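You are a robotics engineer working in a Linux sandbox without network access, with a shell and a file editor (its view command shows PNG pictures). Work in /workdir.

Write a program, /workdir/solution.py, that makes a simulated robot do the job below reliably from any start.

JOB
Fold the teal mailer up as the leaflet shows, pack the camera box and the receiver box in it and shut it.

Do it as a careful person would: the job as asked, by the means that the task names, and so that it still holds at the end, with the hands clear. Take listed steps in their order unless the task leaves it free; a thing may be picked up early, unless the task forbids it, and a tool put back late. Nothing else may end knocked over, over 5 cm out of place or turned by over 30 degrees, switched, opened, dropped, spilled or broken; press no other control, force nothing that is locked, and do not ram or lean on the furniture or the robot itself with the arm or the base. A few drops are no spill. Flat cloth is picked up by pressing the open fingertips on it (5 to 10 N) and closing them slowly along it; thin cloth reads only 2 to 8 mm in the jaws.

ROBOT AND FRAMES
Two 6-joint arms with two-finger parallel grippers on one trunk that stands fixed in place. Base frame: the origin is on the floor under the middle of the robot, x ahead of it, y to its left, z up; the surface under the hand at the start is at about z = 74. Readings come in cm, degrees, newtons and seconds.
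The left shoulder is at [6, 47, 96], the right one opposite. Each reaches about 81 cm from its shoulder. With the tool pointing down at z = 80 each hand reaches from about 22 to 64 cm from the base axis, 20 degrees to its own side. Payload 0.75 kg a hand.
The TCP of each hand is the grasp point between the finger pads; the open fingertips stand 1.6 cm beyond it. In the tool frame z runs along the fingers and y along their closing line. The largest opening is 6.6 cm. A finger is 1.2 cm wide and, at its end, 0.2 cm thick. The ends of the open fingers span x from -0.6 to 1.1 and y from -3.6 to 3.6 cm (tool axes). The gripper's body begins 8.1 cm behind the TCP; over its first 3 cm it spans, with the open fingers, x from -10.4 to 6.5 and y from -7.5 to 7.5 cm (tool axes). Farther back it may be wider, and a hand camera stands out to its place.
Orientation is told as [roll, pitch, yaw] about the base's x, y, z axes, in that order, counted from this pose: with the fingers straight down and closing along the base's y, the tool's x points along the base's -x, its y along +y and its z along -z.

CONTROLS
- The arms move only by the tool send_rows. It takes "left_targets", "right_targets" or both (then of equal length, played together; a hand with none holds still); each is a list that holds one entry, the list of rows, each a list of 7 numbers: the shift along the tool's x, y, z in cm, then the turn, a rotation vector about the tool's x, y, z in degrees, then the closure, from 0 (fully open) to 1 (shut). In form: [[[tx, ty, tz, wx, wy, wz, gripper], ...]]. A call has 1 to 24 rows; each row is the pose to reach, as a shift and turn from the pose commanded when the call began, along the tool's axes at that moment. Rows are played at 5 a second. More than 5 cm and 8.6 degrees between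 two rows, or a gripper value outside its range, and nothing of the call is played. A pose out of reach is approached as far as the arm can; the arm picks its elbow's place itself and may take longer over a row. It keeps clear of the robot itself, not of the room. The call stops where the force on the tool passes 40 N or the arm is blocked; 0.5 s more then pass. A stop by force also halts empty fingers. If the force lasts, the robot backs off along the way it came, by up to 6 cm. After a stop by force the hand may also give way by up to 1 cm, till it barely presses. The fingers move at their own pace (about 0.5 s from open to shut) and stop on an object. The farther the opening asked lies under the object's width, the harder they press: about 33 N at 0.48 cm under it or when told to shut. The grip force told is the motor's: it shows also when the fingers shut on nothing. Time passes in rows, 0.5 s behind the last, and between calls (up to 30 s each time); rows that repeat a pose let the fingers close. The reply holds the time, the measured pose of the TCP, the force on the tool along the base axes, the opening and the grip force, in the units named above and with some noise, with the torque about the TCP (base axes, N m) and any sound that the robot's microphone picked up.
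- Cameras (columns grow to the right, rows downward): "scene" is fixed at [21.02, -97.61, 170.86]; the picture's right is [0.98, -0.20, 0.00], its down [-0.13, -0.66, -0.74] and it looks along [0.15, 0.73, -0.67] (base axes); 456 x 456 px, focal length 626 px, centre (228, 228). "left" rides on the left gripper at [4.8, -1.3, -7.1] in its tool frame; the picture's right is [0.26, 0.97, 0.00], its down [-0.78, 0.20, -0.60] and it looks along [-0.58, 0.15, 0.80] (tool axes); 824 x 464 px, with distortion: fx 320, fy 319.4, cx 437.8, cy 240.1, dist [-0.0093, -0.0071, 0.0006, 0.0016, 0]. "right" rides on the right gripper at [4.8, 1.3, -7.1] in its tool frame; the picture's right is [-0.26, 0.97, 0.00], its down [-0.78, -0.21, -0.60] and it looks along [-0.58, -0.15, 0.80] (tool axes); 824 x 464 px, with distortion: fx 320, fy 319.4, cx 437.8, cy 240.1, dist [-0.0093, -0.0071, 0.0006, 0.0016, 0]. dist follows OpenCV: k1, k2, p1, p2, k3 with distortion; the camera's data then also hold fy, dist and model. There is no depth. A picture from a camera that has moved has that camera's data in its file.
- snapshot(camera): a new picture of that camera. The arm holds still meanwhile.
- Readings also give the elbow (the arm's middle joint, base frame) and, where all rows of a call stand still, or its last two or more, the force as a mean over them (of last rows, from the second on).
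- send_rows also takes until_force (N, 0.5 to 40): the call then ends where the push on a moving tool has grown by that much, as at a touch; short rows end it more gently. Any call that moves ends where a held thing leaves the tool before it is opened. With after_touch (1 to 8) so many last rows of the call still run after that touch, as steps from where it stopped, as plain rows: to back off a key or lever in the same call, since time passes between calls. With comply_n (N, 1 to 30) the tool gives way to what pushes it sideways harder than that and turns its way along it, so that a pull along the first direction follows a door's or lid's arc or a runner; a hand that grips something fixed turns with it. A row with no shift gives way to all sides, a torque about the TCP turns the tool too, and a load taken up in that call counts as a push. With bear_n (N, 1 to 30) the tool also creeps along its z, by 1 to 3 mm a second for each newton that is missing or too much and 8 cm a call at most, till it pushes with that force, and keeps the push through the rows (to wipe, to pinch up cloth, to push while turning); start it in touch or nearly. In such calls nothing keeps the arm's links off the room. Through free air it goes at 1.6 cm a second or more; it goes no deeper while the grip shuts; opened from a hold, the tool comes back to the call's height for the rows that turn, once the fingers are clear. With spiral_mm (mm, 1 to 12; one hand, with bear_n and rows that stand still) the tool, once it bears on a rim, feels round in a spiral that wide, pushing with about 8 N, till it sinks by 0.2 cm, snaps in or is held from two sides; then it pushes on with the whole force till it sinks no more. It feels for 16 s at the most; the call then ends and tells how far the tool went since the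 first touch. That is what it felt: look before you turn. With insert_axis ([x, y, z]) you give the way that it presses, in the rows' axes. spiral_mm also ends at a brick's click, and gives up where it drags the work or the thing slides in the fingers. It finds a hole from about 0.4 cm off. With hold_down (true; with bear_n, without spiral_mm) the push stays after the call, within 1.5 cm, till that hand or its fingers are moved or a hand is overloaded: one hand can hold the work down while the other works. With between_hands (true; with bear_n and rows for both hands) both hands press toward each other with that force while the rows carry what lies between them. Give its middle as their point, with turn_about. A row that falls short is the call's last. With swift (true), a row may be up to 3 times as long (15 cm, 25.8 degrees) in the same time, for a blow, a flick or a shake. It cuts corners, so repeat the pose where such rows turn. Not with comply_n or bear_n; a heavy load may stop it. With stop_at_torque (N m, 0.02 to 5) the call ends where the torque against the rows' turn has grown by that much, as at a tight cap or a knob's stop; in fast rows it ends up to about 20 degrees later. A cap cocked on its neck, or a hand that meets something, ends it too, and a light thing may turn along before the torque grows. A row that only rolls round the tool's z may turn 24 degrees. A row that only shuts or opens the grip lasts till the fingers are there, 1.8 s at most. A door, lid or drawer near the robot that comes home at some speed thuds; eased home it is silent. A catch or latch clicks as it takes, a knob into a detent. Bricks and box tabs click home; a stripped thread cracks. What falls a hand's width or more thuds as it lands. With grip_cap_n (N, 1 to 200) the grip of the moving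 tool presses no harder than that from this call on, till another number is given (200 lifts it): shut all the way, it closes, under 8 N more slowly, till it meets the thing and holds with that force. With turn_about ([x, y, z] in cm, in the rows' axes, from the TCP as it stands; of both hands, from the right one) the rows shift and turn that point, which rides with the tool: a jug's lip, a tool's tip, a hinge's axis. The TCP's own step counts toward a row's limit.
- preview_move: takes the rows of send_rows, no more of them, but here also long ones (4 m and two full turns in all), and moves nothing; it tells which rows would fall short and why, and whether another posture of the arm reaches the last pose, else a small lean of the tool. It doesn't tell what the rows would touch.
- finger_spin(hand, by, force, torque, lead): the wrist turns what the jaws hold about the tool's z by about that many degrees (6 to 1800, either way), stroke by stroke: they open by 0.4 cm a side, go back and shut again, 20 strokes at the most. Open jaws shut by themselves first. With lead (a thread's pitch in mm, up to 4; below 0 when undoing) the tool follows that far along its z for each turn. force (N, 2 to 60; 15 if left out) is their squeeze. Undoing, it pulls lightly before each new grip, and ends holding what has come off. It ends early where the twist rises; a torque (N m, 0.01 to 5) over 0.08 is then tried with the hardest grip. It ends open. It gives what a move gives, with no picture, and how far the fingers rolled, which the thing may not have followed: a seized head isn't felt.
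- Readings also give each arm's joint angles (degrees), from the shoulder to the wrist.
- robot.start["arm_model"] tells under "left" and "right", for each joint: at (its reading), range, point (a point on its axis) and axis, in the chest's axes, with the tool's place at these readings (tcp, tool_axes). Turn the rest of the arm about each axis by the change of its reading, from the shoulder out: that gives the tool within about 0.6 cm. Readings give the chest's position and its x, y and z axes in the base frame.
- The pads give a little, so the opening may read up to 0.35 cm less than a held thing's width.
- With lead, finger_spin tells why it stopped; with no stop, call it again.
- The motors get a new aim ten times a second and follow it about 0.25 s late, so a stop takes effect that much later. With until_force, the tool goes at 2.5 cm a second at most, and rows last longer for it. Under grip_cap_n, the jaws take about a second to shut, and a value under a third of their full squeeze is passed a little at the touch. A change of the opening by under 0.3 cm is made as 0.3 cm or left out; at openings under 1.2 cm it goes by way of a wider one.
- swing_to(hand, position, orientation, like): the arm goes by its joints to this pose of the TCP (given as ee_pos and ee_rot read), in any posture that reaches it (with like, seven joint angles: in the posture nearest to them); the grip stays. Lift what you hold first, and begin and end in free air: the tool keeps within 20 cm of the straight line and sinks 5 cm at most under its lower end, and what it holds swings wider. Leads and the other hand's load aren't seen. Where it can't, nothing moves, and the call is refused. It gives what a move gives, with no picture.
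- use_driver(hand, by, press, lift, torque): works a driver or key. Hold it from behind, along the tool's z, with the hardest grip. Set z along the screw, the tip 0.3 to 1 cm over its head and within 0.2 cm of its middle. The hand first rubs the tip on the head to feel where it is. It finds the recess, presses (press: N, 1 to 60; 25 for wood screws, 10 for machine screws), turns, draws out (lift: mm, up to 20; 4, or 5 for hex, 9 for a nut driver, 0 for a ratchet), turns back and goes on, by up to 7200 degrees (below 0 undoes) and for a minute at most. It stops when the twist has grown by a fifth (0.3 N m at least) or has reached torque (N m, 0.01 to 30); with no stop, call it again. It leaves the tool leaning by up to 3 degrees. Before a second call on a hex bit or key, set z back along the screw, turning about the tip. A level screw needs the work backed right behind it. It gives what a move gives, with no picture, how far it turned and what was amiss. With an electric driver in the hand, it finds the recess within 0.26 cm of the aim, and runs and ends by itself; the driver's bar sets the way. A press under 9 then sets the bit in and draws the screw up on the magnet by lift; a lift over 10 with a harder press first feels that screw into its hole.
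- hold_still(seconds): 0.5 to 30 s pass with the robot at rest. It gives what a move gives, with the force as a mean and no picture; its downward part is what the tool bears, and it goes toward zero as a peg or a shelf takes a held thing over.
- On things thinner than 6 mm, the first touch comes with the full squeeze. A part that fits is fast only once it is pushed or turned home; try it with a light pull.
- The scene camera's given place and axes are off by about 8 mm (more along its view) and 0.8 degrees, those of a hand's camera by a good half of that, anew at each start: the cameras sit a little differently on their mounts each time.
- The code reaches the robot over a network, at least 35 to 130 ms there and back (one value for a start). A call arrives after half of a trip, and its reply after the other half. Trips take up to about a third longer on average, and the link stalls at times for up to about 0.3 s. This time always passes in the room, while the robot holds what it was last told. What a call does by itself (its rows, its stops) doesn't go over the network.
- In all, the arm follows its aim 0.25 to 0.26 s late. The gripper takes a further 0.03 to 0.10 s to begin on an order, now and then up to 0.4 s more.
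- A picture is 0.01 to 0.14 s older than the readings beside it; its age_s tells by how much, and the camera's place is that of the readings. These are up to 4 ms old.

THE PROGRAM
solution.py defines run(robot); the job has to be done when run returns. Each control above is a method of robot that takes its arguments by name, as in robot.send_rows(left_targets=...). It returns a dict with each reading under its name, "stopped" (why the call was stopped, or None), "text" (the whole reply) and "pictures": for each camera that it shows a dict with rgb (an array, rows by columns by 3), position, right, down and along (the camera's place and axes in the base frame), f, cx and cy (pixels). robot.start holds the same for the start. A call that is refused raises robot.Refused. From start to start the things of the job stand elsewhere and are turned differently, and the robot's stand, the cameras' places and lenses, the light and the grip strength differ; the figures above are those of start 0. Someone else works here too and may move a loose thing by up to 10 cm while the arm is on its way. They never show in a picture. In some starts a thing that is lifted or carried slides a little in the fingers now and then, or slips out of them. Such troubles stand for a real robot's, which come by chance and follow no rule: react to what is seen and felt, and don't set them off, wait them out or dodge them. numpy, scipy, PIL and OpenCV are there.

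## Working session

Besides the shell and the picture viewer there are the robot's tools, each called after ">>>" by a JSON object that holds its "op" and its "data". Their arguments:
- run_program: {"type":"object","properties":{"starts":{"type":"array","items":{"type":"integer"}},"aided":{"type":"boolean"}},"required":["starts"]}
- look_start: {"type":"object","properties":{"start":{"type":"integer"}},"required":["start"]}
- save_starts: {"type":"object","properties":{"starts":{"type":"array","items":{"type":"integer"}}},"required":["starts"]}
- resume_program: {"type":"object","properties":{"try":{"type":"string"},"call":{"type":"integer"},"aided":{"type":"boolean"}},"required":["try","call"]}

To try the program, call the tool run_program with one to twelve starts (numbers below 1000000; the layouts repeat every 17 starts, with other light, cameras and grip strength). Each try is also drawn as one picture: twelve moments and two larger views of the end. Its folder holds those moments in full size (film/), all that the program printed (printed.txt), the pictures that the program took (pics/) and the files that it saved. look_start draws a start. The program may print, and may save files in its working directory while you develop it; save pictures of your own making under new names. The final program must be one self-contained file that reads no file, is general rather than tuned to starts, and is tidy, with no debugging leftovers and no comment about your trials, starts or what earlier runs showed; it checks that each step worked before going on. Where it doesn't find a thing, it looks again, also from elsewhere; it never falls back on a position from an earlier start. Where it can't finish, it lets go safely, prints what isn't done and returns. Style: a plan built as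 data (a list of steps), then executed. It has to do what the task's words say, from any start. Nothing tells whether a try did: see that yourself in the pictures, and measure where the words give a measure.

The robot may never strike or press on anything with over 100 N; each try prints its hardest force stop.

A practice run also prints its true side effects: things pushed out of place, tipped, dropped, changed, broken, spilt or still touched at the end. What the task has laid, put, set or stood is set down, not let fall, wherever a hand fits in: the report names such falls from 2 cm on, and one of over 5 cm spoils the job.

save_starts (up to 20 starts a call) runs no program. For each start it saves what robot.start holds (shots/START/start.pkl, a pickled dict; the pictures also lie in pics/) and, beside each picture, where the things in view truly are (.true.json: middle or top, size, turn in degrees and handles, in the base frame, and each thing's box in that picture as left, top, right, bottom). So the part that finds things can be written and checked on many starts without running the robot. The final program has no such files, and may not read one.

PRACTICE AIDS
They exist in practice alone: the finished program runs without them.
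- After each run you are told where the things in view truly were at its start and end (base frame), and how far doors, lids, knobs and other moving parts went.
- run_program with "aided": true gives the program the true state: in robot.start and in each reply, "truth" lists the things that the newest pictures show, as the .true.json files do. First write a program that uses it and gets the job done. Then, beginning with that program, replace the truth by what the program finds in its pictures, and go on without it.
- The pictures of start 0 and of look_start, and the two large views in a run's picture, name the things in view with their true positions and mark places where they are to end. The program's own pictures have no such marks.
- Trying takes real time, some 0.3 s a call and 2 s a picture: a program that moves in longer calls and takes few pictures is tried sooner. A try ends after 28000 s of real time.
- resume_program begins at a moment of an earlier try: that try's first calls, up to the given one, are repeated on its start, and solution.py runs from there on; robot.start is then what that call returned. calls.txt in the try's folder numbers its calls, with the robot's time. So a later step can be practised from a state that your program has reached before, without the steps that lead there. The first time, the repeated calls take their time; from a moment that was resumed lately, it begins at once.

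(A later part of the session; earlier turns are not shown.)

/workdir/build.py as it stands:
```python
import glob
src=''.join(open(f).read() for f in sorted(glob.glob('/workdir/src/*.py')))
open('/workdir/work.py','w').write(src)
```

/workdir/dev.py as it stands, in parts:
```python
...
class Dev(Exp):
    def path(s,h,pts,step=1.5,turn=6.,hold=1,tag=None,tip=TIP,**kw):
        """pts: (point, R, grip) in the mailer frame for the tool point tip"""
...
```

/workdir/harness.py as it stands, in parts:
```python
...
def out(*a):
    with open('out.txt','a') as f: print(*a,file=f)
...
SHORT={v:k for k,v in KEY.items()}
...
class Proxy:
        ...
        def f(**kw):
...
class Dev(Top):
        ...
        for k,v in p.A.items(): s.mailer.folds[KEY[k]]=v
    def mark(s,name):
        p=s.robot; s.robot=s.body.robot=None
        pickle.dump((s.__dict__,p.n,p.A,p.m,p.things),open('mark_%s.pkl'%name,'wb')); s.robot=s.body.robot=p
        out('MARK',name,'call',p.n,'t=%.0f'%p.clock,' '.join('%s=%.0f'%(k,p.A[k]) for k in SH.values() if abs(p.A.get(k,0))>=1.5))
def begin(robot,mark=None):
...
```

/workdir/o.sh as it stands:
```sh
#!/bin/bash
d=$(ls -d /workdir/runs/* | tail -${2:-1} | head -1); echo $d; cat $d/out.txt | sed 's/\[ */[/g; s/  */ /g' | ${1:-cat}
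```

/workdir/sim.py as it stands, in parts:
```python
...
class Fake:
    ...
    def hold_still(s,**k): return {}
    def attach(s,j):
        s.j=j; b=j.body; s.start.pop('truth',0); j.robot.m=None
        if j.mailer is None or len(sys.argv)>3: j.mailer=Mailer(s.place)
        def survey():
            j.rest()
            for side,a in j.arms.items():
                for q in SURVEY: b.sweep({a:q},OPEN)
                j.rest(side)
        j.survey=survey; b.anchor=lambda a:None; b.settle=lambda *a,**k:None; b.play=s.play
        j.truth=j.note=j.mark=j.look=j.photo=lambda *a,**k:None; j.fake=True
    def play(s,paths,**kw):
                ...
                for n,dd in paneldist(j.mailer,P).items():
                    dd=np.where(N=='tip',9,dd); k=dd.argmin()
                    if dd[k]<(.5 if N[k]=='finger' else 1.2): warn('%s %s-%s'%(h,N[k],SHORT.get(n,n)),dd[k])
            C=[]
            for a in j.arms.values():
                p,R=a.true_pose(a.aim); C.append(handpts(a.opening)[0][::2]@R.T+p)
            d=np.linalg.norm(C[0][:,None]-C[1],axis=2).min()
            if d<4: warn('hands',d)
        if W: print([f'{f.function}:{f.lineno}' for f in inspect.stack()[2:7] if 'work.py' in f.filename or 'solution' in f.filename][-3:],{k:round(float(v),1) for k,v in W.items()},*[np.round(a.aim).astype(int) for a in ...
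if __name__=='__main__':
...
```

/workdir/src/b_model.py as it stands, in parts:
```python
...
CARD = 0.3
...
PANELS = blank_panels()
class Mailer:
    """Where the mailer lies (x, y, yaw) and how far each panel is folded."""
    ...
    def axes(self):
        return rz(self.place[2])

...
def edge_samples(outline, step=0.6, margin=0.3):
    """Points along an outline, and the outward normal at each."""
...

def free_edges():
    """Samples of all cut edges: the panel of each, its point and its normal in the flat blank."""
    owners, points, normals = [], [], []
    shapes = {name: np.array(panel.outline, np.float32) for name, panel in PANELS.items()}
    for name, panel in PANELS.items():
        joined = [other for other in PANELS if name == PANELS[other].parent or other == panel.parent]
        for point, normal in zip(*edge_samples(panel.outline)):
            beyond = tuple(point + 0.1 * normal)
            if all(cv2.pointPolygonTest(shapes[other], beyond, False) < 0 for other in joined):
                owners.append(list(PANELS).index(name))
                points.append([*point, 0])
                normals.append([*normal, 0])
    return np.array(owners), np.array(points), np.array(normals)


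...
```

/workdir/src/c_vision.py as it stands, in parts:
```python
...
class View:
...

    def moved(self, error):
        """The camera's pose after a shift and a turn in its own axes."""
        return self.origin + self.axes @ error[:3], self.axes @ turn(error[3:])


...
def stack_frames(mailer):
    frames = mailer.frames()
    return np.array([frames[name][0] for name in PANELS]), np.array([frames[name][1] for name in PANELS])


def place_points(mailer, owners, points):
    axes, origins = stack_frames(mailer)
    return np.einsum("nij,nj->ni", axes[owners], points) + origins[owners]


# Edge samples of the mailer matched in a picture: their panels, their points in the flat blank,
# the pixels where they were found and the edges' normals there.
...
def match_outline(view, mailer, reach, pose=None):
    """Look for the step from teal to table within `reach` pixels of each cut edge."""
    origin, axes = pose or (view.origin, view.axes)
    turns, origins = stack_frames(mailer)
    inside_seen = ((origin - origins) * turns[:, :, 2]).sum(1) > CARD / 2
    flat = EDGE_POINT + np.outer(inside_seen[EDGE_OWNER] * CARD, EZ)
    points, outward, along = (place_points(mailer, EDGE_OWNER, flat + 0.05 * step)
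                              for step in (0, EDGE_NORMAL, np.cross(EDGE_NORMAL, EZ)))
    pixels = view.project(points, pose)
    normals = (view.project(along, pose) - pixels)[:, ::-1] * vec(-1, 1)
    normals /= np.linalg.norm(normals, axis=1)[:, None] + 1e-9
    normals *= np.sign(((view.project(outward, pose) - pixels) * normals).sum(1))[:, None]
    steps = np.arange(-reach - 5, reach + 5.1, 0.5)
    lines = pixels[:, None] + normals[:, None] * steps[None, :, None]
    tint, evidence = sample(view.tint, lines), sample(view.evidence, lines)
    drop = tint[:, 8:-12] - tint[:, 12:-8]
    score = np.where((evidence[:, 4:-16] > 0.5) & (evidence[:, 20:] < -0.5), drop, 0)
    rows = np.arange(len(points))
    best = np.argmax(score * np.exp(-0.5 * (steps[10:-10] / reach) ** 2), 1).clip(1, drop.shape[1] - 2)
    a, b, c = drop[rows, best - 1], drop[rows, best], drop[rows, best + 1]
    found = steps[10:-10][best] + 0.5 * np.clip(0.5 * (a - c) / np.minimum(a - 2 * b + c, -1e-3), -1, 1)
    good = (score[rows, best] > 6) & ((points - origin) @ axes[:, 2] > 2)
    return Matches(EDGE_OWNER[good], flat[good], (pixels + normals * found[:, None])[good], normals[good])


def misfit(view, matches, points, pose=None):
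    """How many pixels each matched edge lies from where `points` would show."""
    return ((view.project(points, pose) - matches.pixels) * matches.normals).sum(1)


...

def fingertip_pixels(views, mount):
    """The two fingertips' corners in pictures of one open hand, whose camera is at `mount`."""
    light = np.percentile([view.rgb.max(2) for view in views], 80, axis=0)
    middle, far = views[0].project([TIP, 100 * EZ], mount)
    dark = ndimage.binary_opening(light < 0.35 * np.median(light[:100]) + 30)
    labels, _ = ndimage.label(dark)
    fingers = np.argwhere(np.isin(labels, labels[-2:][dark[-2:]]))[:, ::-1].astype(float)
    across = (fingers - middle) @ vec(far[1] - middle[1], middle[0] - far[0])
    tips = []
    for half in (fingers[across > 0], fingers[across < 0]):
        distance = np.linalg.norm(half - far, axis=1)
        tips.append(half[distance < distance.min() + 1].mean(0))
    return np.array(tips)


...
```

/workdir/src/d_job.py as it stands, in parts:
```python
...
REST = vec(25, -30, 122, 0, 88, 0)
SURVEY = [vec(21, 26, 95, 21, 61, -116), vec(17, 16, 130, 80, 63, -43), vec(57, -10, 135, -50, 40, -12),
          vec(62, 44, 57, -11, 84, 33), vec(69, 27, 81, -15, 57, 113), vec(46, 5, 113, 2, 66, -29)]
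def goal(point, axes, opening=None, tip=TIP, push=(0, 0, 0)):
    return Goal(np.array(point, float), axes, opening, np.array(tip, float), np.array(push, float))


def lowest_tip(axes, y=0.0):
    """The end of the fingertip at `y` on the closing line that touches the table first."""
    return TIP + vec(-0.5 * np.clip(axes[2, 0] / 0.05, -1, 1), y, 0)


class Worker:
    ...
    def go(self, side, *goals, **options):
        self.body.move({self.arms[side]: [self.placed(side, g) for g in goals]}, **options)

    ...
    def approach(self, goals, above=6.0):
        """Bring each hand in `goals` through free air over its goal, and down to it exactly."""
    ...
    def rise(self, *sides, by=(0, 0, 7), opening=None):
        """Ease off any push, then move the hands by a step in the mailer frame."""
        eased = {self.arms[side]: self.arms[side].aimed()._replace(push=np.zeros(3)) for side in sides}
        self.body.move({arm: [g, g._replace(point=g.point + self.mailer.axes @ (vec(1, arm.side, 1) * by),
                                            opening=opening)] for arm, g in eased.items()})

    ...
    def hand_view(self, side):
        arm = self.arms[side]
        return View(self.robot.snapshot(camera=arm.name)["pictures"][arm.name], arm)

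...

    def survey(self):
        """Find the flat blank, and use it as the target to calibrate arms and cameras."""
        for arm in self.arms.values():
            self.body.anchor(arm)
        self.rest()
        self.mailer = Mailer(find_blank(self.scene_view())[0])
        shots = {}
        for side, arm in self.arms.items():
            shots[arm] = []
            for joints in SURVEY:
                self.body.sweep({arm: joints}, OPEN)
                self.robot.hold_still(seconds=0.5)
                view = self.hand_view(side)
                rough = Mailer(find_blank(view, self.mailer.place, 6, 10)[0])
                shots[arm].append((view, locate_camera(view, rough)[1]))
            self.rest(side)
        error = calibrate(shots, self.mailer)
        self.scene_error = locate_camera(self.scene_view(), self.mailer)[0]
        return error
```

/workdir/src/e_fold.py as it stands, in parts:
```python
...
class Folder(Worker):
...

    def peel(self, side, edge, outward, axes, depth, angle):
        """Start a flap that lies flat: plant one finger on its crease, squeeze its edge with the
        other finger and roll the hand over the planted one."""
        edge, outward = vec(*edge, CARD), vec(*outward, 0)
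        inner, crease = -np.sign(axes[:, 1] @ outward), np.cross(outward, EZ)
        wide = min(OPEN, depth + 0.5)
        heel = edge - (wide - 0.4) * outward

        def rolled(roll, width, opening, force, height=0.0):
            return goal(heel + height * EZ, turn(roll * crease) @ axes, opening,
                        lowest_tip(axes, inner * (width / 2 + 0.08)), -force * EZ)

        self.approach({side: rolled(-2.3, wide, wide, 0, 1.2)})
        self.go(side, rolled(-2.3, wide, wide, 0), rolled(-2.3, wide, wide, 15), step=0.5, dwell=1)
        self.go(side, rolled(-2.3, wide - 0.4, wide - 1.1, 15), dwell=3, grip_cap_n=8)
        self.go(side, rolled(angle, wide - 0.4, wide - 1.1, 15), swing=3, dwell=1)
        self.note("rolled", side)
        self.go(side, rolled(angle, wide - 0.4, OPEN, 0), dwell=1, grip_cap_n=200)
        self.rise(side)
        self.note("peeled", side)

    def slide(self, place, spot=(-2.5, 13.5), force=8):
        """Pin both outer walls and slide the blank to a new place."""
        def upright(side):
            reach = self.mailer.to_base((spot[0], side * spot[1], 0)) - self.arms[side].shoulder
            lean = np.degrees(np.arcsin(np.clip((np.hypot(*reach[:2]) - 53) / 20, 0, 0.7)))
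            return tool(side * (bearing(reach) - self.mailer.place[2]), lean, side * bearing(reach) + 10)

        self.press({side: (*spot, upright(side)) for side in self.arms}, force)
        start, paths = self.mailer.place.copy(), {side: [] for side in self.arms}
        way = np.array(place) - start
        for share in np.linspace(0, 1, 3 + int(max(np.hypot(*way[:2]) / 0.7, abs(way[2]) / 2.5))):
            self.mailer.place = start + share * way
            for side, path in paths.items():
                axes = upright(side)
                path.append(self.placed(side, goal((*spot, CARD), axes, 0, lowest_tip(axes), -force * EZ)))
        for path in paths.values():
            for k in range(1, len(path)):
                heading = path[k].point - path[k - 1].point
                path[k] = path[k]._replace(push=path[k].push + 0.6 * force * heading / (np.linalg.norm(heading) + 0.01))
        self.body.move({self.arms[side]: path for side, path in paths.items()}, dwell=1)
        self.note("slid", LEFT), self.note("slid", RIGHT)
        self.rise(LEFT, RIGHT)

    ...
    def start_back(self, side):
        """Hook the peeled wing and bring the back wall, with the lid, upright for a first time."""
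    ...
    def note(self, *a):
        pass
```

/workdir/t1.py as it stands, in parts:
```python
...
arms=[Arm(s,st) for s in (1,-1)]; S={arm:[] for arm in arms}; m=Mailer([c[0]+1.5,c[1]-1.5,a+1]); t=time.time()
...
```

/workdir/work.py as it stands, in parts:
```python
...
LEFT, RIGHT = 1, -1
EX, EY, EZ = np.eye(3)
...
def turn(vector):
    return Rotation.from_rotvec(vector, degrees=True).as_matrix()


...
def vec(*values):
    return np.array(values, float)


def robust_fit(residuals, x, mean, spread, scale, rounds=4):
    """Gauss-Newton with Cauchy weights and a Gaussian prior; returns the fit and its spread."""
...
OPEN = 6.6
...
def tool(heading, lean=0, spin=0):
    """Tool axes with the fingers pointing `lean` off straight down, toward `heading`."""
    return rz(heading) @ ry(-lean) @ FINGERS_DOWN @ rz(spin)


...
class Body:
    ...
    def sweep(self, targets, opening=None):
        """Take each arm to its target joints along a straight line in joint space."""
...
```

```bash
cd /workdir && python3 - <<'E'
import re
s=open('src/b_model.py').read()
a=s.index('def free_edges():')
s=s[:a]+'''def all_edges():
    """Samples of all panels' outlines: the panel of each, its point and its normal in the flat blank."""
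    samples = [edge_samples(panel.outline) for panel in PANELS.values()]
    owners = np.concatenate([[index] * len(points) for index, (points, _) in enumerate(samples)])
    return (owners, *(np.pad(np.concatenate(part), ((0, 0), (0, 1))) for part in zip(*samples)))


def panel_map():
    """The flat blank as a raster of millimetres that holds each panel's number, from 1 on."""
    raster = np.zeros((601, 601), np.uint8)
    for index, panel in enumerate(PANELS.values()):
        cv2.fillPoly(raster, [np.round(10 * np.array(panel.outline)[:, ::-1] + 300).astype(np.int32)], index + 1)
    return raster


EDGE_OWNER, EDGE_POINT, EDGE_NORMAL = all_edges()
PANEL_MAP = panel_map()
'''
open('src/b_model.py','w').write(s)

s=open('src/c_vision.py').read()
s=s.replace('''    def moved(self, error):''','''    def rays(self, pixels, pose=None):
        fx, fy, cx, cy = self.lens
        flat = cv2.undistortPoints(np.array(pixels, float).reshape(-1, 1, 2), np.array([[fx, 0, cx], [0, fy, cy], [0, 0, 1]]),
                                   np.array(self.distortion, float))[:, 0]
        return np.c_[flat, np.ones(len(flat))] @ (pose[1] if pose else self.axes).T

    def moved(self, error):''')
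s=s.replace('''# Edge samples of the mailer matched''','''def covered(mailer, origin, rays):
    """Which rays from `origin` meet the mailer."""
    turns, origins = stack_frames(mailer)
    starts = np.einsum("pi,pij->pj", origin - origins, turns) - CARD / 2 * EZ
    ways = rays @ turns
    depth = -starts[:, None, 2] / (ways[..., 2] + 1e-9)
    cells = np.clip(10 * (starts[:, None, :2] + depth[..., None] * ways[..., :2]) + 300.5, 0, 600).astype(int)
    return ((PANEL_MAP[cells[..., 0], cells[..., 1]] == np.arange(1, len(turns) + 1)[:, None]) & (depth > 0)).any(0)


# Edge samples of the mailer matched''')
s=s.replace('''within `reach` pixels of each cut edge."""''','''within `reach` pixels of each edge of the silhouette."""''')
s=s.replace('''    good = (score[rows, best] > 6) & ((points - origin) @ axes[:, 2] > 2)
''','''    depth = (points - origin) @ axes[:, 2]
    good = (score[rows, best] > 6) & (depth > 2)
    for gap in (0.3, 0.6):
        probes = pixels + normals * (gap * view.lens[0] / np.maximum(depth, 2))[:, None]
        good &= ~covered(mailer, origin, view.rays(np.clip(probes, -200, 1200), pose))
''')
s=s.replace('''def fingertip_pixels(''','''def track(views, mailer, unsure=(), steps=(2, 1, 0.5)):
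    """Fit the mailer's place and folds to the views.  `unsure` maps panels to the angles worth trying.

    Returns the fitted mailer and the number of edge samples that confirm it."""
    grids = []
    for view in views:
        pixels = np.stack(np.meshgrid(*(np.arange(4, size, 8) for size in view.tint.shape[::-1])), -1).reshape(-1, 2)
        weights = view.evidence[pixels[:, 1], pixels[:, 0]]
        grids.append((view.origin, view.rays(pixels[weights != 0]), weights[weights != 0]))

    def state(x):
        return Mailer(x[:3], zip(PANELS, x[3:]))

    def overlap(x):
        return sum(weights @ covered(state(x), origin, rays) for origin, rays, weights in grids)

    x, units = np.r_[mailer.place, list(mailer.folds.values())], np.eye(3 + len(PANELS))
    slots = {name: 3 + index for index, name in enumerate(PANELS)}
    for step in steps:
        for name in unsure:
            tries = unsure[name] if step == steps[0] else x[slots[name]] + step * np.arange(-6, 7, 3)
            x = max((x + (angle - x[slots[name]]) * units[slots[name]] for angle in tries), key=overlap)
        best, moves = overlap(x), np.r_[units[:3], -units[:3]] * step * np.r_[1, 1, 3, np.zeros(len(PANELS))]
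        for _ in range(12):
            gain, move = max(((overlap(x + move) - best, move) for move in moves), key=lambda pair: pair[0])
            if gain <= 2:
                break
            x, best = x + move, best + gain
    mean = x
    spread = [1, 1, 3] + [5 if name in unsure or mailer.folds[name] else 0.1 for name in PANELS]
    for reach in (10, 5, 3):
        found = [(view, match_outline(view, state(x), reach)) for view in views]

        def residuals(x):
            return np.concatenate([misfit(view, matches, place_points(state(x), matches.owners, matches.points))
                                   for view, matches in found])

        x, _ = robust_fit(residuals, x, mean, spread, reach / 3, rounds=2)
    x[3:] *= np.array(spread[3:]) > 1
    return state(x), int((np.abs(residuals(x)) < 2).sum())


def fingertip_pixels(''')
open('src/c_vision.py','w').write(s)

s=open('src/d_job.py').read()
s=s.replace('''SURVEY = [''','''LOOK = vec(48, -10, 105, 0, 68, 0)
SURVEY = [''')
s=s.replace('''    def survey(self):''','''    def look(self, *sides, unsure=()):
        """Update the mailer's state from the hand cameras, as the hands stand."""
        self.robot.hold_still(seconds=0.5)
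        self.views = [self.hand_view(side) for side in sides or self.arms]
        self.mailer, support = track(self.views, self.mailer, unsure)
        return support

    def inspect(self, unsure=()):
        """Draw both hands back and look at the mailer from either side."""
        self.body.sweep({arm: LOOK for arm in self.arms.values()}, OPEN)
        return self.look(unsure=unsure)

    def survey(self):''')
open('src/d_job.py','w').write(s)

s=open('src/e_fold.py').read()
a=s.index('    def peel('); b=s.index('    def slide(')
s=s[:a]+'''    def peel(self, side, edge, outward, axes, depth, angle):
        """Start a flap that lies flat: nudge its edge with one finger, plant the other near its
        crease, squeeze, and roll the hand over the planted finger."""
        edge, outward = vec(*edge, 0), vec(*outward, 0)
        inner, crease, span = -np.sign(axes[:, 1] @ outward), np.cross(outward, EZ), depth - 0.7
        nudged = edge - 0.2 * outward
        hinge = nudged - depth * outward + CARD / 2 * EZ

        def gliding(point, force, roll=-5.5):
            return goal(point, turn(roll * crease) @ axes, span, lowest_tip(axes, -inner * span / 2), -force * EZ)

        def rolled(roll, force, back=0.0):
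            heel = hinge + turn(max(roll, 0) * crease) @ (0.7 * outward + (CARD / 2 + back) * EZ)
            return goal(heel, turn(roll * crease) @ axes, span - 0.7, lowest_tip(axes, inner * span / 2), -force * EZ)

        self.approach({side: gliding(edge + 0.7 * outward + 1.2 * EZ, 0)})
        self.go(side, gliding(edge + 0.7 * outward, 4), gliding(nudged - 0.1 * outward, 4),
                gliding(nudged, 12, -3), step=0.4, dwell=1)
        self.note("planted", side, lowest_tip(axes, -inner * span / 2))
        self.go(side, rolled(-2.3, 14), dwell=3, grip_cap_n=8)
        self.note("squeezed", side, lowest_tip(axes, -inner * span / 2))
        self.go(side, rolled(angle, 14), swing=3, dwell=1)
        self.note("rolled", side)
        self.go(side, rolled(angle, 0), rolled(angle, 0, 2.5), grip_cap_n=200)
        self.rise(side, by=(0, 0, 5))
        self.note("peeled", side)

'''+s[b:]
open('src/e_fold.py','w').write(s)

s=open('harness.py').read()
s=s.replace('''    def mark(s,name):''','''    def look(s,*sides,**k):
        before=Mailer(s.mailer.place,s.mailer.folds); t=time.process_time(); n=super().look(*sides,**k); p=s.robot
        pickle.dump(dict(mailer=before,k=k,A=dict(p.A),m=p.m,views=[(v.rgb.astype(np.uint8),v.lens,v.distortion,v.origin,v.axes) for v in s.views]),open('look_%d.pkl'%p.n,'wb'))
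        tr='' if not p.m else np.round(s.mailer.place-vec(*p.m['centre'][:2],p.m['yaw']+90),1)
        out(p.n,'look',np.round(s.mailer.place,1),'d',tr,'n',n,' '.join('%s=%.0f/%.0f'%(SHORT[k],v,p.A.get(SHORT[k],-99)) for k,v in s.mailer.folds.items() if v),'%.1fs'%(time.process_time()-t))
        return n
    def mark(s,name):
        s.views=None''')
open('harness.py','w').write(s)
E
cat > solution.py <<'E'
import sys; sys.path.insert(0,'/workdir')
from harness import *
@guarded
def run(robot):
    j=begin(robot,'027_start6:cal')
    j.inspect()
    j.slide((30,0,0)); j.inspect()
    j.peel(LEFT,(18,13.55),(0,1),tool(0,25),5.38,28); j.inspect({('wing',1):range(0,30,5)}); j.mark('wing')
    j.start_back(LEFT); j.inspect({'back':range(0,90,5)})
    j.slide((36.5,0,0)); j.inspect(); j.mark('B45')
    j.peel(LEFT,(-11.9,4.5),(-1,0),tool(-90,10),6.25,48); j.inspect({'front':range(0,40,5)})
    j.peel(LEFT,(0,22.43),(0,1),tool(0),6.13,48); j.inspect({('inner',1):range(0,40,5)})
    j.peel(RIGHT,(0,22.43),(0,1),tool(0),6.13,48); j.inspect({('inner',-1):range(0,40,5)}); j.mark('peeled')
E
python3 build.py && python3 sim.py && cat t1.py
```

```text
['rise:669', 'peel:754', 'run:8'] {'l far': 57.8} [ 55  58  45 -39  84  54]
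['approach:661', 'start_back:790', 'run:9'] {'l leaflet': 58.9} [ 24  37  91  61  49 -19]
['approach:663', 'start_back:790', 'run:9'] {'l leaflet': 58.9} [ 24  45  90  67  46 -28]
['hold:781', 'start_back:791', 'run:9'] {'r q4': 12.6} [ 58  31 113  36  13 -50]
['go:651', 'start_back:792', 'run:9'] {'l leaflet': 58.9} [ 26  47  88  67  45 -27]
['go:651', 'start_back:794', 'run:9'] {'l leaflet': 58.9} [ 28  48  85  67  44 -24]
['go:651', 'start_back:797', 'run:9'] {'l leaflet': 58.9} [ 30  36  95  66  44 -50]
['go:651', 'start_back:800', 'run:9'] {'l finger-Lw': 0.1} [ 24  28 107  66  47 -67]
['rise:669', 'start_back:802', 'run:9'] {'r q4': 12.6, 'r rail-Lid': 0.9, 'r rail-Rw': 0.9} [ 58  21 112  22  22 -35]
['press:725', 'slide:764', 'run:10'] {'l mount-Lw': 0.1, 'r mount-Rw': 0.1} [ 58  30 108  -2  41  47] [ 57  29 108   1  40  48]
['press:726', 'slide:764', 'run:10'] {'l mount-Lw': 0.1, 'r mount-Rw': 0.1} [ 58  31 108  -2  39  47] [ 57  31 108   1  39  48]
['slide:776', 'run:10'] {'l mount-Lw': -0.1, 'r mount-Rw': -0.1, 'l mount-Lid': 1.0, 'r mount-Lid': 1.0} [51 36 98 -2 45 40] [49 36 98  1 44 41]
['rise:669', 'slide:778', 'run:10'] {'l mount-Lw': 0.1, 'r mount-Rw': 0.1} [51 28 97 -2 54 40] [49 27 97  1 54 41]
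['approach:663', 'peel:745', 'run:11'] {'l plate': 0.9} [ 66  35  98  -4  34 -24]
['go:651', 'peel:746', 'run:11'] {'l plate': 0.7} [ 64  38  96   1  35 -30]
['go:651', 'peel:751', 'run:11'] {'l wrist-T': -0.1, 'l wrist-Lid': -0.1, 'l wrist-Lw': -0.1, 'l rail-B': 0.4, 'l mount-Lid': -0.1} [ 46  61  57  38  91 -50]
['go:651', 'peel:753', 'run:11'] {'l rail-B': -0.1, 'l wrist-Lid': -0.1, 'l wrist-T': -0.1, 'l wrist-Lw': -0.1} [ 45  62  51  37  95 -48]
['rise:669', 'peel:754', 'run:11'] {'l rail-B': -0.1, 'l wrist-Lid': 0.0, 'l wrist-T': -0.1, 'l wrist-Lw': 0.0, 'l rail-Lid': -0.1, 'l mount-T': 0.0} [ 45  57  52  38  99 -45]
['inspect:694', 'run:11'] {'l rail-Lid': 0.1, 'l wrist-T': -0.1, 'l rail-Lw': 0.1, 'l mount-T': -0.1, 'l rail-T': -0.1} [ 48 -10 105   0  68   0] [ 48 -10 105   0  68   0]
['go:651', 'peel:751', 'run:12'] {'l mount-Lw': 0.1, 'l mount-Lid': 0.1} [ 56  59  62 -28  99  61]
['go:651', 'peel:753', 'run:12'] {'l mount-Lid': 0.1, 'l mount-Lw': 0.1, 'l mount-T': 0.8} [ 57  60  56 -28 105  59]
['rise:669', 'peel:754', 'run:12'] {'l mount-Lid': 0.1, 'l mount-T': 0.1, 'l mount-Lw': 0.1} [ 57  55  56 -28 109  57]
['inspect:694', 'run:12'] {'l mount-Lid': 0.2, 'l mount-T': -0.1} [ 48 -10 105   0  68   0] [ 48 -10 105   0  68   0]
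['go:651', 'peel:751', 'run:13'] {'r mount-Rw': 0.1, 'r mount-Lid': 0.1} [ 55  58  63 -24  98  62]
['go:651', 'peel:753', 'run:13'] {'r mount-Lid': 0.1, 'r mount-Rw': 0.1, 'r mount-T': 0.8} [ 56  60  56 -24 104  60]
['rise:669', 'peel:754', 'run:13'] {'r mount-Lid': 0.1, 'r mount-T': 0.1, 'r mount-Rw': 0.1} [ 56  54  57 -24 108  58]
['inspect:694', 'run:13'] {'r mount-Lid': 0.2, 'r mount-T': -0.1} [ 48 -10 105   0  68   0] [ 48 -10 105   0  68   0]
calls 58 rows 453
import pickle,time,sys
from work import *
np.set_printoptions(precision=2,suppress=True,linewidth=200)
D,c,a=pickle.load(open('runs/025_start6/cal.pkl','rb')); st=pickle.load(open('shots/6/start.pkl','rb'))
arms=[Arm(s,st) for s in (1,-1)]; S={arm:[] for arm in arms}; m=Mailer([c[0]+1.5,c[1]-1.5,a+1]); t=time.time()
for h,q,_,pic in D:
    arm=arms[h=='right']; arm.joints=q; v=View(pic,arm)
    pl,sc=find_blank(v,m.place,6,10); e,mt=locate_camera(v,Mailer(pl))
    S[arm].append((v,mt))
    if mt is None: print('fail',h,q,pl,sc)
ref=None
for sel in (range(16),range(0,5),range(5,10),range(10,15)):
    m=Mailer([c[0]+1.5,c[1]-1.5,a+1]); r=calibrate({arm:[S[arm][i] for i in sel] for arm in arms},m)
    tips=np.array([[m.from_base(arm.true_pose(vec(*q))[0]) for q in ([55,30,100,0,50,0],[40,45,80,0,60,90],[30,25,120,60,50,-60],[70,30,110,-40,60,30])] for arm in arms])
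    if ref is None:
        ref=tips
        for arm in arms: print(arm.offsets,arm.shift,arm.tool_shift,arm.camera_error,fingertip_pixels([s[0] for s in S[arm]],arm.mount).ravel(),S[arm][0][0].project(FINGER_CORNERS,arm.true_mount()).ravel())
    print('res %.2f'%r,m.place,np.linalg.norm(tips-ref,axis=2).ravel(),'t %.0f'%(time.time()-t))
```

```bash
cd /workdir && python3 - <<'E'
s=open('sim.py').read()
s=s.replace("j.truth=j.note=j.mark=j.look=j.photo=lambda *a,**k:None; j.fake=True","""j.truth=j.note=j.mark=j.photo=lambda *a,**k:None; j.fake=True
        def look(*sides,unsure=()):
            for n in unsure: j.mailer.folds[n]=float(np.median(unsure[n]))
            return 999
        j.look=look""")
s=s.replace("if 'work.py' in f.filename or 'solution' in f.filename][-3:]","if ('work.py' in f.filename or 'solution' in f.filename) and f.function not in ('go',)][-2:]")
open('sim.py','w').write(s)
E
python3 sim.py | grep -v leaflet
```

```text
['peel:754', 'run:8'] {'l far': 57.8} [ 55  58  45 -39  84  54]
['start_back:791', 'run:9'] {'r q4': 12.6} [ 58  31 113  36  13 -50]
['start_back:800', 'run:9'] {'l finger-Lw': 0.3} [ 24  28 107  66  47 -67]
['start_back:802', 'run:9'] {'r q4': 12.6, 'r rail-Lid': 0.9, 'r rail-Rw': 0.9} [ 58  21 112  22  22 -35]
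['peel:745', 'run:11'] {'l plate': 0.9} [ 66  35  98  -4  34 -24]
['peel:746', 'run:11'] {'l plate': 0.7} [ 64  38  96   1  35 -30]
calls 58 rows 453
```

>>> {"op": "resume_program", "data": {"try": "027_start6", "call": 43, "aided": true}}

```text
start 6: the program ran to its end; ended at 168 s after 68 calls; force stops 0; side effects: none; picture: runs/029_start6/film.png
truly, at the start (base frame, cm): teal mailer middle [33.6, 1.6, 74.1], turned -104.0 degrees; camera box middle [30.4, 32.8, 75.0], turned 107.0 degrees; teal mailer inside top [34.0, 1.5, 74.3], turned -104.0 degrees; receiver box middle [32.2, -37.0, 74.9], turned 0.0 degrees; teal mailer right wall top middle [29.7, -13.9, 74.1], turned to 0.0 degrees (shut 90.0, open 0.0); teal mailer right outer wall middle [30.5, -10.5, 74.1], turned to -0.0 degrees (shut 90.0, open 0.0); teal mailer right inner wall middle [28.8, -17.2, 74.1], turned to 0.0 degrees (shut 90.0, open 0.0); teal mailer right back ear middle [39.2, -11.7, 74.1], turned to 0.0 degrees (shut 90.0, open 0.0); teal mailer right front ear middle [22.4, -7.4, 74.1], turned to -0.0 degrees (shut 90.0, open 0.0); teal mailer left outer wall middle [36.7, 13.7, 74.1], turned to -0.0 degrees (shut 90.0, open 0.0); teal mailer left front ear middle [28.0, 14.9, 74.1], turned to -0.0 degrees (shut 90.0, open 0.0); teal mailer left wall top middle [37.5, 17.1, 74.1], turned to 0.0 degrees (shut 90.0, open 0.0); teal mailer right lid wing middle [48.0, -12.9, 74.1], turned to 0.0 degrees (shut 90.0, open 0.0); teal mailer back wall middle [42.1, -0.6, 74.1], turned to -0.0 degrees (shut 90.0, open 0.0); teal mailer left inner wall middle [38.4, 20.4, 74.1], turned to 0.0 degrees (shut 90.0, open 0.0); teal mailer front wall middle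 [25.1, 3.8, 74.1], turned to 0.0 degrees (shut 90.0, open 0.0)
truly, at the end (base frame, cm): teal mailer middle [36.6, 0.1, 74.2], turned -91.0 degrees; camera box middle [30.4, 32.8, 75.0], turned 107.0 degrees; teal mailer inside top [37.0, 0.1, 74.3], turned -91.0 degrees; receiver box middle [32.2, -37.0, 74.9], turned 0.0 degrees; teal mailer front wall middle [27.9, 0.3, 74.2], turned to 0.1 degrees (shut 90.0, open 0.0); teal mailer left front ear middle [28.2, 11.8, 74.2], turned to 0.1 degrees (shut 90.0, open 0.0); teal mailer left outer wall middle [36.9, 12.6, 74.2], turned to -0.0 degrees (shut 90.0, open 0.0); teal mailer left wall top middle [37.0, 16.1, 74.2], turned to 0.4 degrees (shut 90.0, open 0.0); teal mailer right front ear middle [27.7, -11.2, 74.2], turned to 0.0 degrees (shut 90.0, open 0.0); teal mailer left inner wall middle [37.0, 19.5, 74.2], turned to -0.0 degrees (shut 90.0, open 0.0); teal mailer back wall middle [45.4, -0.1, 74.2], turned to -0.0 degrees (shut 90.0, open 0.0); teal mailer right outer wall middle [36.4, -12.4, 74.2], turned to -0.0 degrees (shut 90.0, open 0.0); teal mailer left back ear middle [45.5, 11.4, 74.2], turned to 0.3 degrees (shut 90.0, open 0.0); teal mailer right wall top middle [36.3, -15.9, 74.2], turned to 0.4 degrees (shut 90.0, open 0.0); teal mailer right back ear middle [45.0, -11.6, 74.2], turned to 0.0 degrees (shut 90.0, open 0.0); teal mailer right inner wall middle [36.2, -19.3, 74.2], turned to -0.0 degrees (shut 90.0, open 0.0)
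truly, parts that move: teal mailer right wall top turns from 90 (shut) to 0 (open) degrees: 0 at the start, 0 to 0.4 on the way, 0.4 at the end; teal mailer right outer wall turns from 90 (shut) to 0 (open) degrees: -0 at the start, -0 to -0 on the way, -0 at the end; teal mailer right inner wall turns from 90 (shut) to 0 (open) degrees: 0 at the start, 0 to 0 on the way, -0 at the end; teal mailer right back ear turns from 90 (shut) to 0 (open) degrees: 0 at the start, 0 to 0 on the way, 0 at the end; teal mailer right front ear turns from 90 (shut) to 0 (open) degrees: -0 at the start, -0 to -0 on the way, 0 at the end; teal mailer left outer wall turns from 90 (shut) to 0 (open) degrees: -0 at the start, -0 to 0.6 on the way, -0 at the end; teal mailer left front ear turns from 90 (shut) to 0 (open) degrees: -0 at the start, -0 to 0.1 on the way, 0.1 at the end; teal mailer left wall top turns from 90 (shut) to 0 (open) degrees: 0 at the start, 0 to 0.4 on the way, 0.4 at the end
```

```bash
cd /workdir && ./o.sh
```

```text
/workdir/runs/029_start6
47 look [33. 1.5 -14.4] d [-0.6 -0.1 -0.4] n 358 0.2s
54 slid l tip[-2.7 13.1 0.5] e[-0.2 -0.4 0.2] F[7 -3 3] w0.00/21 M=(31.1,0.0,74.2,-1.0,0)
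54 slid r tip[-2.2 13.8 0.3] e[0.3 0.3 -0. ] F[1 -8 2] w0.00/22 
59 look [30.6 -0.2 -1.5] d [-0.5 -0.2 -0.5] n 335 0.2s
64 planted l tip[17.8 13.9 -0. ] e[-0.1 0.6 -0. ] F[-9 10 22] w4.58/0 M=(31.1,-0.1,74.2,-1.0,0)
65 squeezed l tip[17.9 13.6 0.1] e[-0.1 0.3 0. ] F[-4 5 23] w4.09/5 
66 rolled l tip[18.3 10.9 1.4] e[-0.2 0.4 -0.5] F[1 5 19] w3.81/0 
68 peeled l tip[18. 9. 8.9] e[-0.4 -0.3 -0.2] F[1 -2 -5] w3.92/0 
72 look [30.6 -0.2 -1.5] d [-0.5 -0.1 -0.5] n 330 Lw=-0/0 0.2s
MARK wing call 72 t=0 
84 in l tip[18.1 13.5 0.2] e[-0.1 0.5 0.1] F[-3 2 4] w6.61/0 M=(31.1,-0.1,74.1,-1.0,0)
85 in l tip[18.9 12.8 0.2] e[0.6 1.6 -0.1] F[-6 6 3] w6.61/0 M=(31.4,-0.2,74.1,-3.0,0)
86 up l tip[16.1 11.4 6.5] e[-0.4 0.4 -0.1] F[9 -4 -5] w6.61/0 Lo=1 M=(31.4,-0.3,74.1,-3.0,0)
87 up l tip[11.4 11.3 11. ] e[-0.4 0.3 -0.1] F[7 -4 -4] w6.61/0 
88 up l tip[5.2 11.4 12.6] e[-0.3 0.4 -0.1] F[6 -5 -4] w6.61/0 
89 out l tip[14.9 17.4 8.1] e[-0.4 0.4 -0.3] F[7 -3 -4] w6.61/0 
94 look [30.8 -0.4 -3.3] d [-0.6 -0.1 -0.3] n 325 B=-0/0 Lw=-0/-0 0.3s
101 slid l tip[-1.9 14. 0.4] e[0.6 0.5 0.1] F[-8 5 7] w0.00/22 Lo=0 M=(36.6,0.1,74.2,-1.0,0)
101 slid r tip[-2.4 13.8 0.2] e[0.1 0.3 -0.1] F[-8 5 9] w0.00/22 
106 look [36.1 -0. -1.3] d [-0.5 -0.1 -0.3] n 372 B=-0/-0 Lw=-0/-0 0.2s
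MARK B45 call 106 t=0 
 NOTE 111 left hand out of reach, approached as far as the arm can : row 2 (row 2: the arm would meet the robot's body; short by 0.5 cm and 0.0 degrees)
EXC Trouble('a move was cut short: left hand out of reach, approached as far as the arm can') [('run', 11), ('peel', 746), ('go', 651), ('move', 260), ('play', 236)]
```

```bash
cd /workdir && python3 - <<'E'
s=open('src/e_fold.py').read()
a=s.index('    def peel('); b=s.index('    def slide(')
s=s[:a]+'''    def peel(self, side, edge, outward, axes, depth, angle, bias=0.0):
        """Start a flap that lies flat: plant one finger near its crease, squeeze its edge with the
        other, and roll the hand over the planted finger."""
        edge, outward = vec(*edge, CARD / 2), vec(*outward, 0)
        inner, crease, span = -np.sign(axes[:, 1] @ outward), np.cross(outward, EZ), depth - 0.6
        level = bias - np.degrees(0.27 / span)

        def rolled(roll, width, opening, force, back=0.0):
            heel = edge - depth * outward + turn(max(roll, 0) * crease) @ (0.6 * outward + (CARD / 2 + back) * EZ)
            return goal(heel, turn(roll * crease) @ axes, opening, lowest_tip(axes, inner * width / 2), -force * EZ)

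        wide, tight = span + 0.6, span - 1.5
        self.approach({side: rolled(level, wide, wide, 0, 1.2)})
        self.go(side, rolled(level, wide, wide, 0), rolled(level, wide, wide, 12), step=0.5, dwell=1)
        self.note("planted", side, lowest_tip(axes, -inner * wide / 2))
        self.go(side, rolled(level, span, tight, 12), dwell=4, grip_cap_n=8)
        self.note("squeezed", side, lowest_tip(axes, -inner * span / 2))
        self.go(side, rolled(angle, span, tight, 12), swing=3, dwell=1)
        self.note("rolled", side)
        self.go(side, rolled(angle, span, span + 0.3, 0), rolled(angle, span, span + 0.3, 0, 2.5), grip_cap_n=200)
        self.rise(side, by=(0, 0, 5))
        self.note("peeled", side)

'''+s[b:]
open('src/e_fold.py','w').write(s)
E
cat > solution.py <<'E'
import sys; sys.path.insert(0,'/workdir')
from harness import *
@guarded
def run(robot):
    j=begin(robot,'027_start6:cal')
    j.slide((30,0,0)); j.inspect()
    j.peel(LEFT,(18,13.55),(0,1),tool(0,25),5.38,28); j.inspect({('wing',1):range(0,30,5)}); j.mark('wing')
    j.start_back(LEFT); j.inspect({'back':range(0,90,5)})
    j.slide((37.5,0,0)); j.inspect(); j.mark('B45')
    j.peel(LEFT,(-11.9,4.5),(-1,0),tool(-90,10),6.25,48); j.inspect({'front':range(0,40,5)})
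    j.peel(LEFT,(0,22.43),(0,1),tool(0),6.13,48); j.inspect({('inner',1):range(0,40,5)})
    j.peel(RIGHT,(0,22.43),(0,1),tool(0),6.13,48); j.inspect({('inner',-1):range(0,40,5)}); j.mark('peeled')
E
python3 build.py && python3 sim.py | grep -v leaflet | cut -c1-150 | tail -4
```

```text
['start_back:787', 'run:8'] {'r q4': 12.6} [ 58  31 113  36  13 -50]
['start_back:796', 'run:8'] {'l finger-Lw': 0.3} [ 24  28 107  66  47 -67]
['start_back:798', 'run:8'] {'r q4': 12.6, 'r rail-Lid': 0.9, 'r rail-Rw': 0.9} [ 58  21 112  22  22 -35]
calls 57 rows 446
```

>>> {"op": "resume_program", "data": {"try": "027_start6", "call": 43, "aided": true}}

```text
start 6: the program ran to its end; ended at 220 s after 98 calls; force stops 0; side effects: none; picture: runs/030_start6/film.png
truly, at the start (base frame, cm): teal mailer middle [33.6, 1.6, 74.1], turned -104.0 degrees; camera box middle [30.4, 32.8, 75.0], turned 107.0 degrees; teal mailer inside top [34.0, 1.5, 74.3], turned -104.0 degrees; receiver box middle [32.2, -37.0, 74.9], turned 0.0 degrees; teal mailer right wall top middle [29.7, -13.9, 74.1], turned to 0.0 degrees (shut 90.0, open 0.0); teal mailer right outer wall middle [30.5, -10.5, 74.1], turned to -0.0 degrees (shut 90.0, open 0.0); teal mailer right inner wall middle [28.8, -17.2, 74.1], turned to 0.0 degrees (shut 90.0, open 0.0); teal mailer right back ear middle [39.2, -11.7, 74.1], turned to 0.0 degrees (shut 90.0, open 0.0); teal mailer right front ear middle [22.4, -7.4, 74.1], turned to -0.0 degrees (shut 90.0, open 0.0); teal mailer left outer wall middle [36.7, 13.7, 74.1], turned to -0.0 degrees (shut 90.0, open 0.0); teal mailer left front ear middle [28.0, 14.9, 74.1], turned to -0.0 degrees (shut 90.0, open 0.0); teal mailer left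 wall top middle [37.5, 17.1, 74.1], turned to 0.0 degrees (shut 90.0, open 0.0); teal mailer right lid wing middle [48.0, -12.9, 74.1], turned to 0.0 degrees (shut 90.0, open 0.0); teal mailer back wall middle [42.1, -0.6, 74.1], turned to -0.0 degrees (shut 90.0, open 0.0); teal mailer left inner wall middle [38.4, 20.4, 74.1], turned to 0.0 degrees (shut 90.0, open 0.0); teal mailer front wall middle [25.1, 3.8, 74.1], turned to 0.0 degrees (shut 90.0, open 0.0)
truly, at the end (base frame, cm): teal mailer middle [39.1, 0.6, 74.2], turned -94.0 degrees; camera box middle [30.4, 32.8, 75.0], turned 107.0 degrees; teal mailer inside top [39.5, 0.6, 74.3], turned -94.0 degrees; receiver box middle [32.2, -37.0, 74.9], turned 0.0 degrees; teal mailer right inner wall middle [37.7, -18.6, 75.2], turned to 19.0 degrees (shut 90.0, open 0.0); teal mailer left inner wall middle [40.4, 19.8, 75.3], turned to 21.1 degrees (shut 90.0, open 0.0); teal mailer left front ear middle [31.2, 12.7, 74.2], turned to 0.1 degrees (shut 90.0, open 0.0); teal mailer right wall top middle [37.9, -15.3, 74.2], turned to 0.4 degrees (shut 90.0, open 0.0); teal mailer right front ear middle [29.6, -10.2, 74.2], turned to 1.3 degrees (shut 90.0, open 0.0); teal mailer left wall top middle [40.2, 16.6, 74.2], turned to 0.6 degrees (shut 90.0, open 0.0); teal mailer right outer wall middle [38.2, -11.9, 74.2], turned to 0.0 degrees (shut 90.0, open 0.0); teal mailer left outer wall middle [40.0, 13.1, 74.1], turned to -0.0 degrees (shut 90.0, open 0.0); teal mailer right back ear middle [46.9, -11.5, 74.2], turned to 1.0 degrees (shut 90.0, open 0.0); teal mailer front wall middle [30.3, 1.2, 74.2], turned to 0.0 degrees (shut 90.0, open 0.0); teal mailer left back ear middle [48.5, 11.5, 74.2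], turned to 0.1 degrees (shut 90.0, open 0.0); teal mailer right lid wing middle [55.8, -11.1, 74.2], turned to 1.1 degrees (shut 90.0, open 0.0)
truly, parts that move: teal mailer right wall top turns from 90 (shut) to 0 (open) degrees: 0 at the start, -0.3 to 3.8 on the way, 0.4 at the end; teal mailer right outer wall turns from 90 (shut) to 0 (open) degrees: -0 at the start, -0.1 to 2.5 on the way, 0 at the end; teal mailer right inner wall turns from 90 (shut) to 0 (open) degrees: 0 at the start, 0 to 46.5 on the way, 19 at the end; teal mailer right back ear turns from 90 (shut) to 0 (open) degrees: 0 at the start, 0 to 1 on the way, 1 at the end; teal mailer right front ear turns from 90 (shut) to 0 (open) degrees: -0 at the start, -0 to 1.3 on the way, 1.3 at the end; teal mailer left outer wall turns from 90 (shut) to 0 (open) degrees: -0 at the start, -0.1 to 0.2 on the way, -0 at the end; teal mailer left front ear turns from 90 (shut) to 0 (open) degrees: -0 at the start, -0 to 0.2 on the way, 0.1 at the end; teal mailer left wall top turns from 90 (shut) to 0 (open) degrees: 0 at the start, -0.4 to 0.8 on the way, 0.6 at the end
```

```bash
cd /workdir && ./o.sh
```

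```text
/workdir/runs/030_start6
49 slid l tip[-2. 13. 0.4] e[0.5 -0.5 0.1] F[8 -2 9] w0.00/22 M=(31.3,-0.1,74.2,-3.0,0)
49 slid r tip[-2.7 13.8 0.2] e[-0.2 0.3 -0.1] F[0 -7 9] w0.00/22 
54 look [30.7 -0.2 -3.4] d [-0.6 -0.1 -0.4] n 339 0.2s
60 planted l tip[17.9 14.4 -0. ] e[-0.1 0.3 -0. ] F[-1 1 14] w5.35/0 
61 squeezed l tip[17.9 14.1 0.1] e[-0. 0.6 0. ] F[-4 4 13] w4.27/5 M=(31.5,0.1,74.2,-2.0,0)
62 rolled l tip[18.3 11.1 1.3] e[-0.2 0.5 -0.6] F[-6 7 10] w3.25/0 M=(31.4,0.1,74.2,-2.0,0)
64 peeled l tip[18.6 9.7 9.9] e[0.2 0.2 0.9] F[5 -6 -4] w5.04/0 M=(31.5,-0.1,74.2,-3.0,0)
68 look [31. -0.2 -3.5] d [-0.5 -0.1 -0.5] n 341 Lw=-0/0 0.2s
MARK wing call 68 t=0 
80 in l tip[18.6 13.6 0.2] e[0.3 0.6 0. ] F[-7 5 6] w6.61/0 M=(31.5,-0.1,74.1,-3.0,0)
81 in l tip[18.8 12.3 0.2] e[0.6 1.1 -0.1] F[-6 6 4] w6.61/0 M=(32.0,-0.4,74.1,-6.0,0)
82 up l tip[16.3 11.1 6.4] e[-0.2 0.1 -0.2] F[8 -4 -4] w6.61/0 
83 up l tip[11.6 11. 11.1] e[-0.3 0.1 -0.1] F[7 -4 -4] w6.61/0 
84 up l tip[5.4 11.2 12.7] e[-0.1 0.2 -0.1] F[6 -3 -4] w6.61/0 
85 out l tip[15.3 17.1 8.2] e[0.1 0.1 -0.2] F[8 -3 -4] w6.61/0 
90 look [31.4 -0.5 -6.6] d [-0.6 -0.1 -0.6] n 341 B=-0/0 Lw=0/0 0.3s
97 slid l tip[-2.5 13.7 0.3] e[0. 0.2 0. ] F[-8 2 12] w0.00/19 M=(37.0,0.2,74.1,-5.0,0)
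97 slid r tip[-2.3 14. 0.2] e[0.2 0.5 -0.1] F[-7 3 7] w0.00/22 
102 look [36.5 0.1 -4.8] d [-0.6 -0.1 0.2] n 394 B=0/-0 Lw=0/0 0.2s
MARK B45 call 102 t=0 
106 planted l tip[-12.6 4.5 0.2] e[-0.2 -0. 0.2] F[2 1 27] w6.26/0 M=(37.1,0.2,74.2,-5.0,0)
107 squeezed l tip[-12.3 4.5 0.2] e[-0.4 -0. 0.1] F[-6 9 24] w5.28/6 M=(36.9,0.2,74.2,-4.0,0)
108 rolled l tip[-8.2 4.1 2.1] e[-0.4 0.1 -0.8] F[-6 3 12] w4.23/0 
110 peeled l tip[-6.3 4.2 9.2] e[-0.4 0.2 -0.3] F[2 -2 -4] w5.92/0 Rt=1 Ri=1 RBe=1 RFe=1 M=(39.0,0.5,74.2,-4.0,0)
114 look [38.4 0.3 -4.3] d [-0.6 -0.2 -0.3] n 422 F=0/-0 B=0/-0 Lw=-0/0 0.3s
119 planted l tip[0.1 23. -0. ] e[0.1 -0.1 -0. ] F[1 0 19] w6.12/0 Rw=1
120 squeezed l tip[0.1 22.4 0. ] e[0.1 0. -0. ] F[-7 7 20] w5.39/7 Li=1 M=(39.0,0.6,74.2,-4.0,0)
121 rolled l tip[0.1 18.5 2.9] e[0.1 0. 0.1] F[-5 7 19] w5.39/7 Lt=1 Li=50
123 peeled l tip[0. 16.3 9.6] e[0. -0.3 0.1] F[8 -10 -3] w5.77/0 Li=21
127 look [38.5 0.5 -4.3] d [-0.5 -0.1 -0.3] n 418 F=-0/-0 B=0/-0 Lw=-0/0 Li=22/21 0.2s
133 planted r tip[-0. 23.1 -0. ] e[-0. 0.1 -0. ] F[-1 0 13] w6.19/0 Rt=0 Ri=0
134 squeezed r tip[-0. 22.5 -0. ] e[-0. 0.1 -0.1] F[-4 5 12] w5.39/7 M=(39.0,0.5,74.2,-4.0,0)
135 rolled r tip[-0.1 18.6 2.7] e[-0.1 0.1 -0.1] F[-5 8 11] w5.35/7 Rt=4 Ri=46
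137 peeled r tip[0.2 16.3 10. ] e[0.2 -0.2 0.5] F[6 -9 -4] w5.84/0 Rt=0 Ri=19 M=(39.1,0.6,74.2,-4.0,0)
141 look [38.5 0.5 -4.3] d [-0.6 -0.1 -0.3] n 406 F=0/0 B=0/-0 Lw=-0/0 Li=22/21 Ri=19/19 0.2s
MARK peeled call 141 t=0 Li=21 Ri=19
```

```bash
cd /workdir && python3 - <<'E'
s=open('src/e_fold.py').read()
a=s.index('        wide, tight = span'); b=s.index('    def slide(')
s=s[:a]+'''        wide, tight, toe = span + 0.45, span - 0.9, lowest_tip(axes, -inner * span / 2)
        self.approach({side: rolled(level, wide, wide, 0, 1.2)})
        self.go(side, rolled(level, wide, wide, 0), rolled(level, wide, wide, 16), step=0.5, dwell=1)
        self.note("planted", side, lowest_tip(axes, -inner * wide / 2))
        self.go(side, rolled(level, span, span - 0.3, 16), rolled(level + 0.5, span, span - 0.3, 16),
                rolled(level + 1.5, span, tight, 16), swing=0.25, dwell=1, grip_cap_n=14)
        self.note("squeezed", side, toe)
        for a in (2, 8):
            self.go(side, rolled(a, span, tight, 16), swing=2, dwell=1)
            self.note("roll", side, toe)
        self.go(side, rolled(angle, span, tight, 16), swing=3, dwell=1)
        self.note("rolled", side)
        self.go(side, rolled(angle, span, span + 0.3, 0), rolled(angle, span, span + 0.3, 0, 2.5), grip_cap_n=200)
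        self.rise(side, by=(0, 0, 5))

'''+s[b:]
s=s.replace("span = -np.sign(axes[:, 1] @ outward), np.cross(outward, EZ), depth - 0.6","span = -np.sign(axes[:, 1] @ outward), np.cross(outward, EZ), depth - 0.5").replace("(0.6 * outward + (CARD","(0.5 * outward + (CARD")
open('src/e_fold.py','w').write(s)
E
cat > solution.py <<'E'
import sys; sys.path.insert(0,'/workdir')
from harness import *
@guarded
def run(robot):
    j=begin(robot,'027_start6:cal')
    j.slide((30,0,0)); j.inspect(); j.mark('slid')
    j.peel(RIGHT,(18,13.55),(0,1),tool(0,25),5.38,28); j.inspect({('wing',-1):range(0,30,5)})
    j.peel(LEFT,(18,13.55),(0,1),tool(0,25),5.38,28); j.inspect({('wing',1):range(0,30,5)}); j.mark('wing')
    j.start_back(LEFT); j.inspect({'back':range(0,90,5)})
    j.slide((37.5,0,0)); j.inspect(); j.mark('B45')
    j.peel(LEFT,(-11.9,4.5),(-1,0),tool(-90,10),6.25,48); j.inspect({'front':range(0,40,5)})
E
python3 build.py && python3 sim.py | grep -v leaflet | cut -c1-150 | tail -1
```

```text
calls 55 rows 399
```

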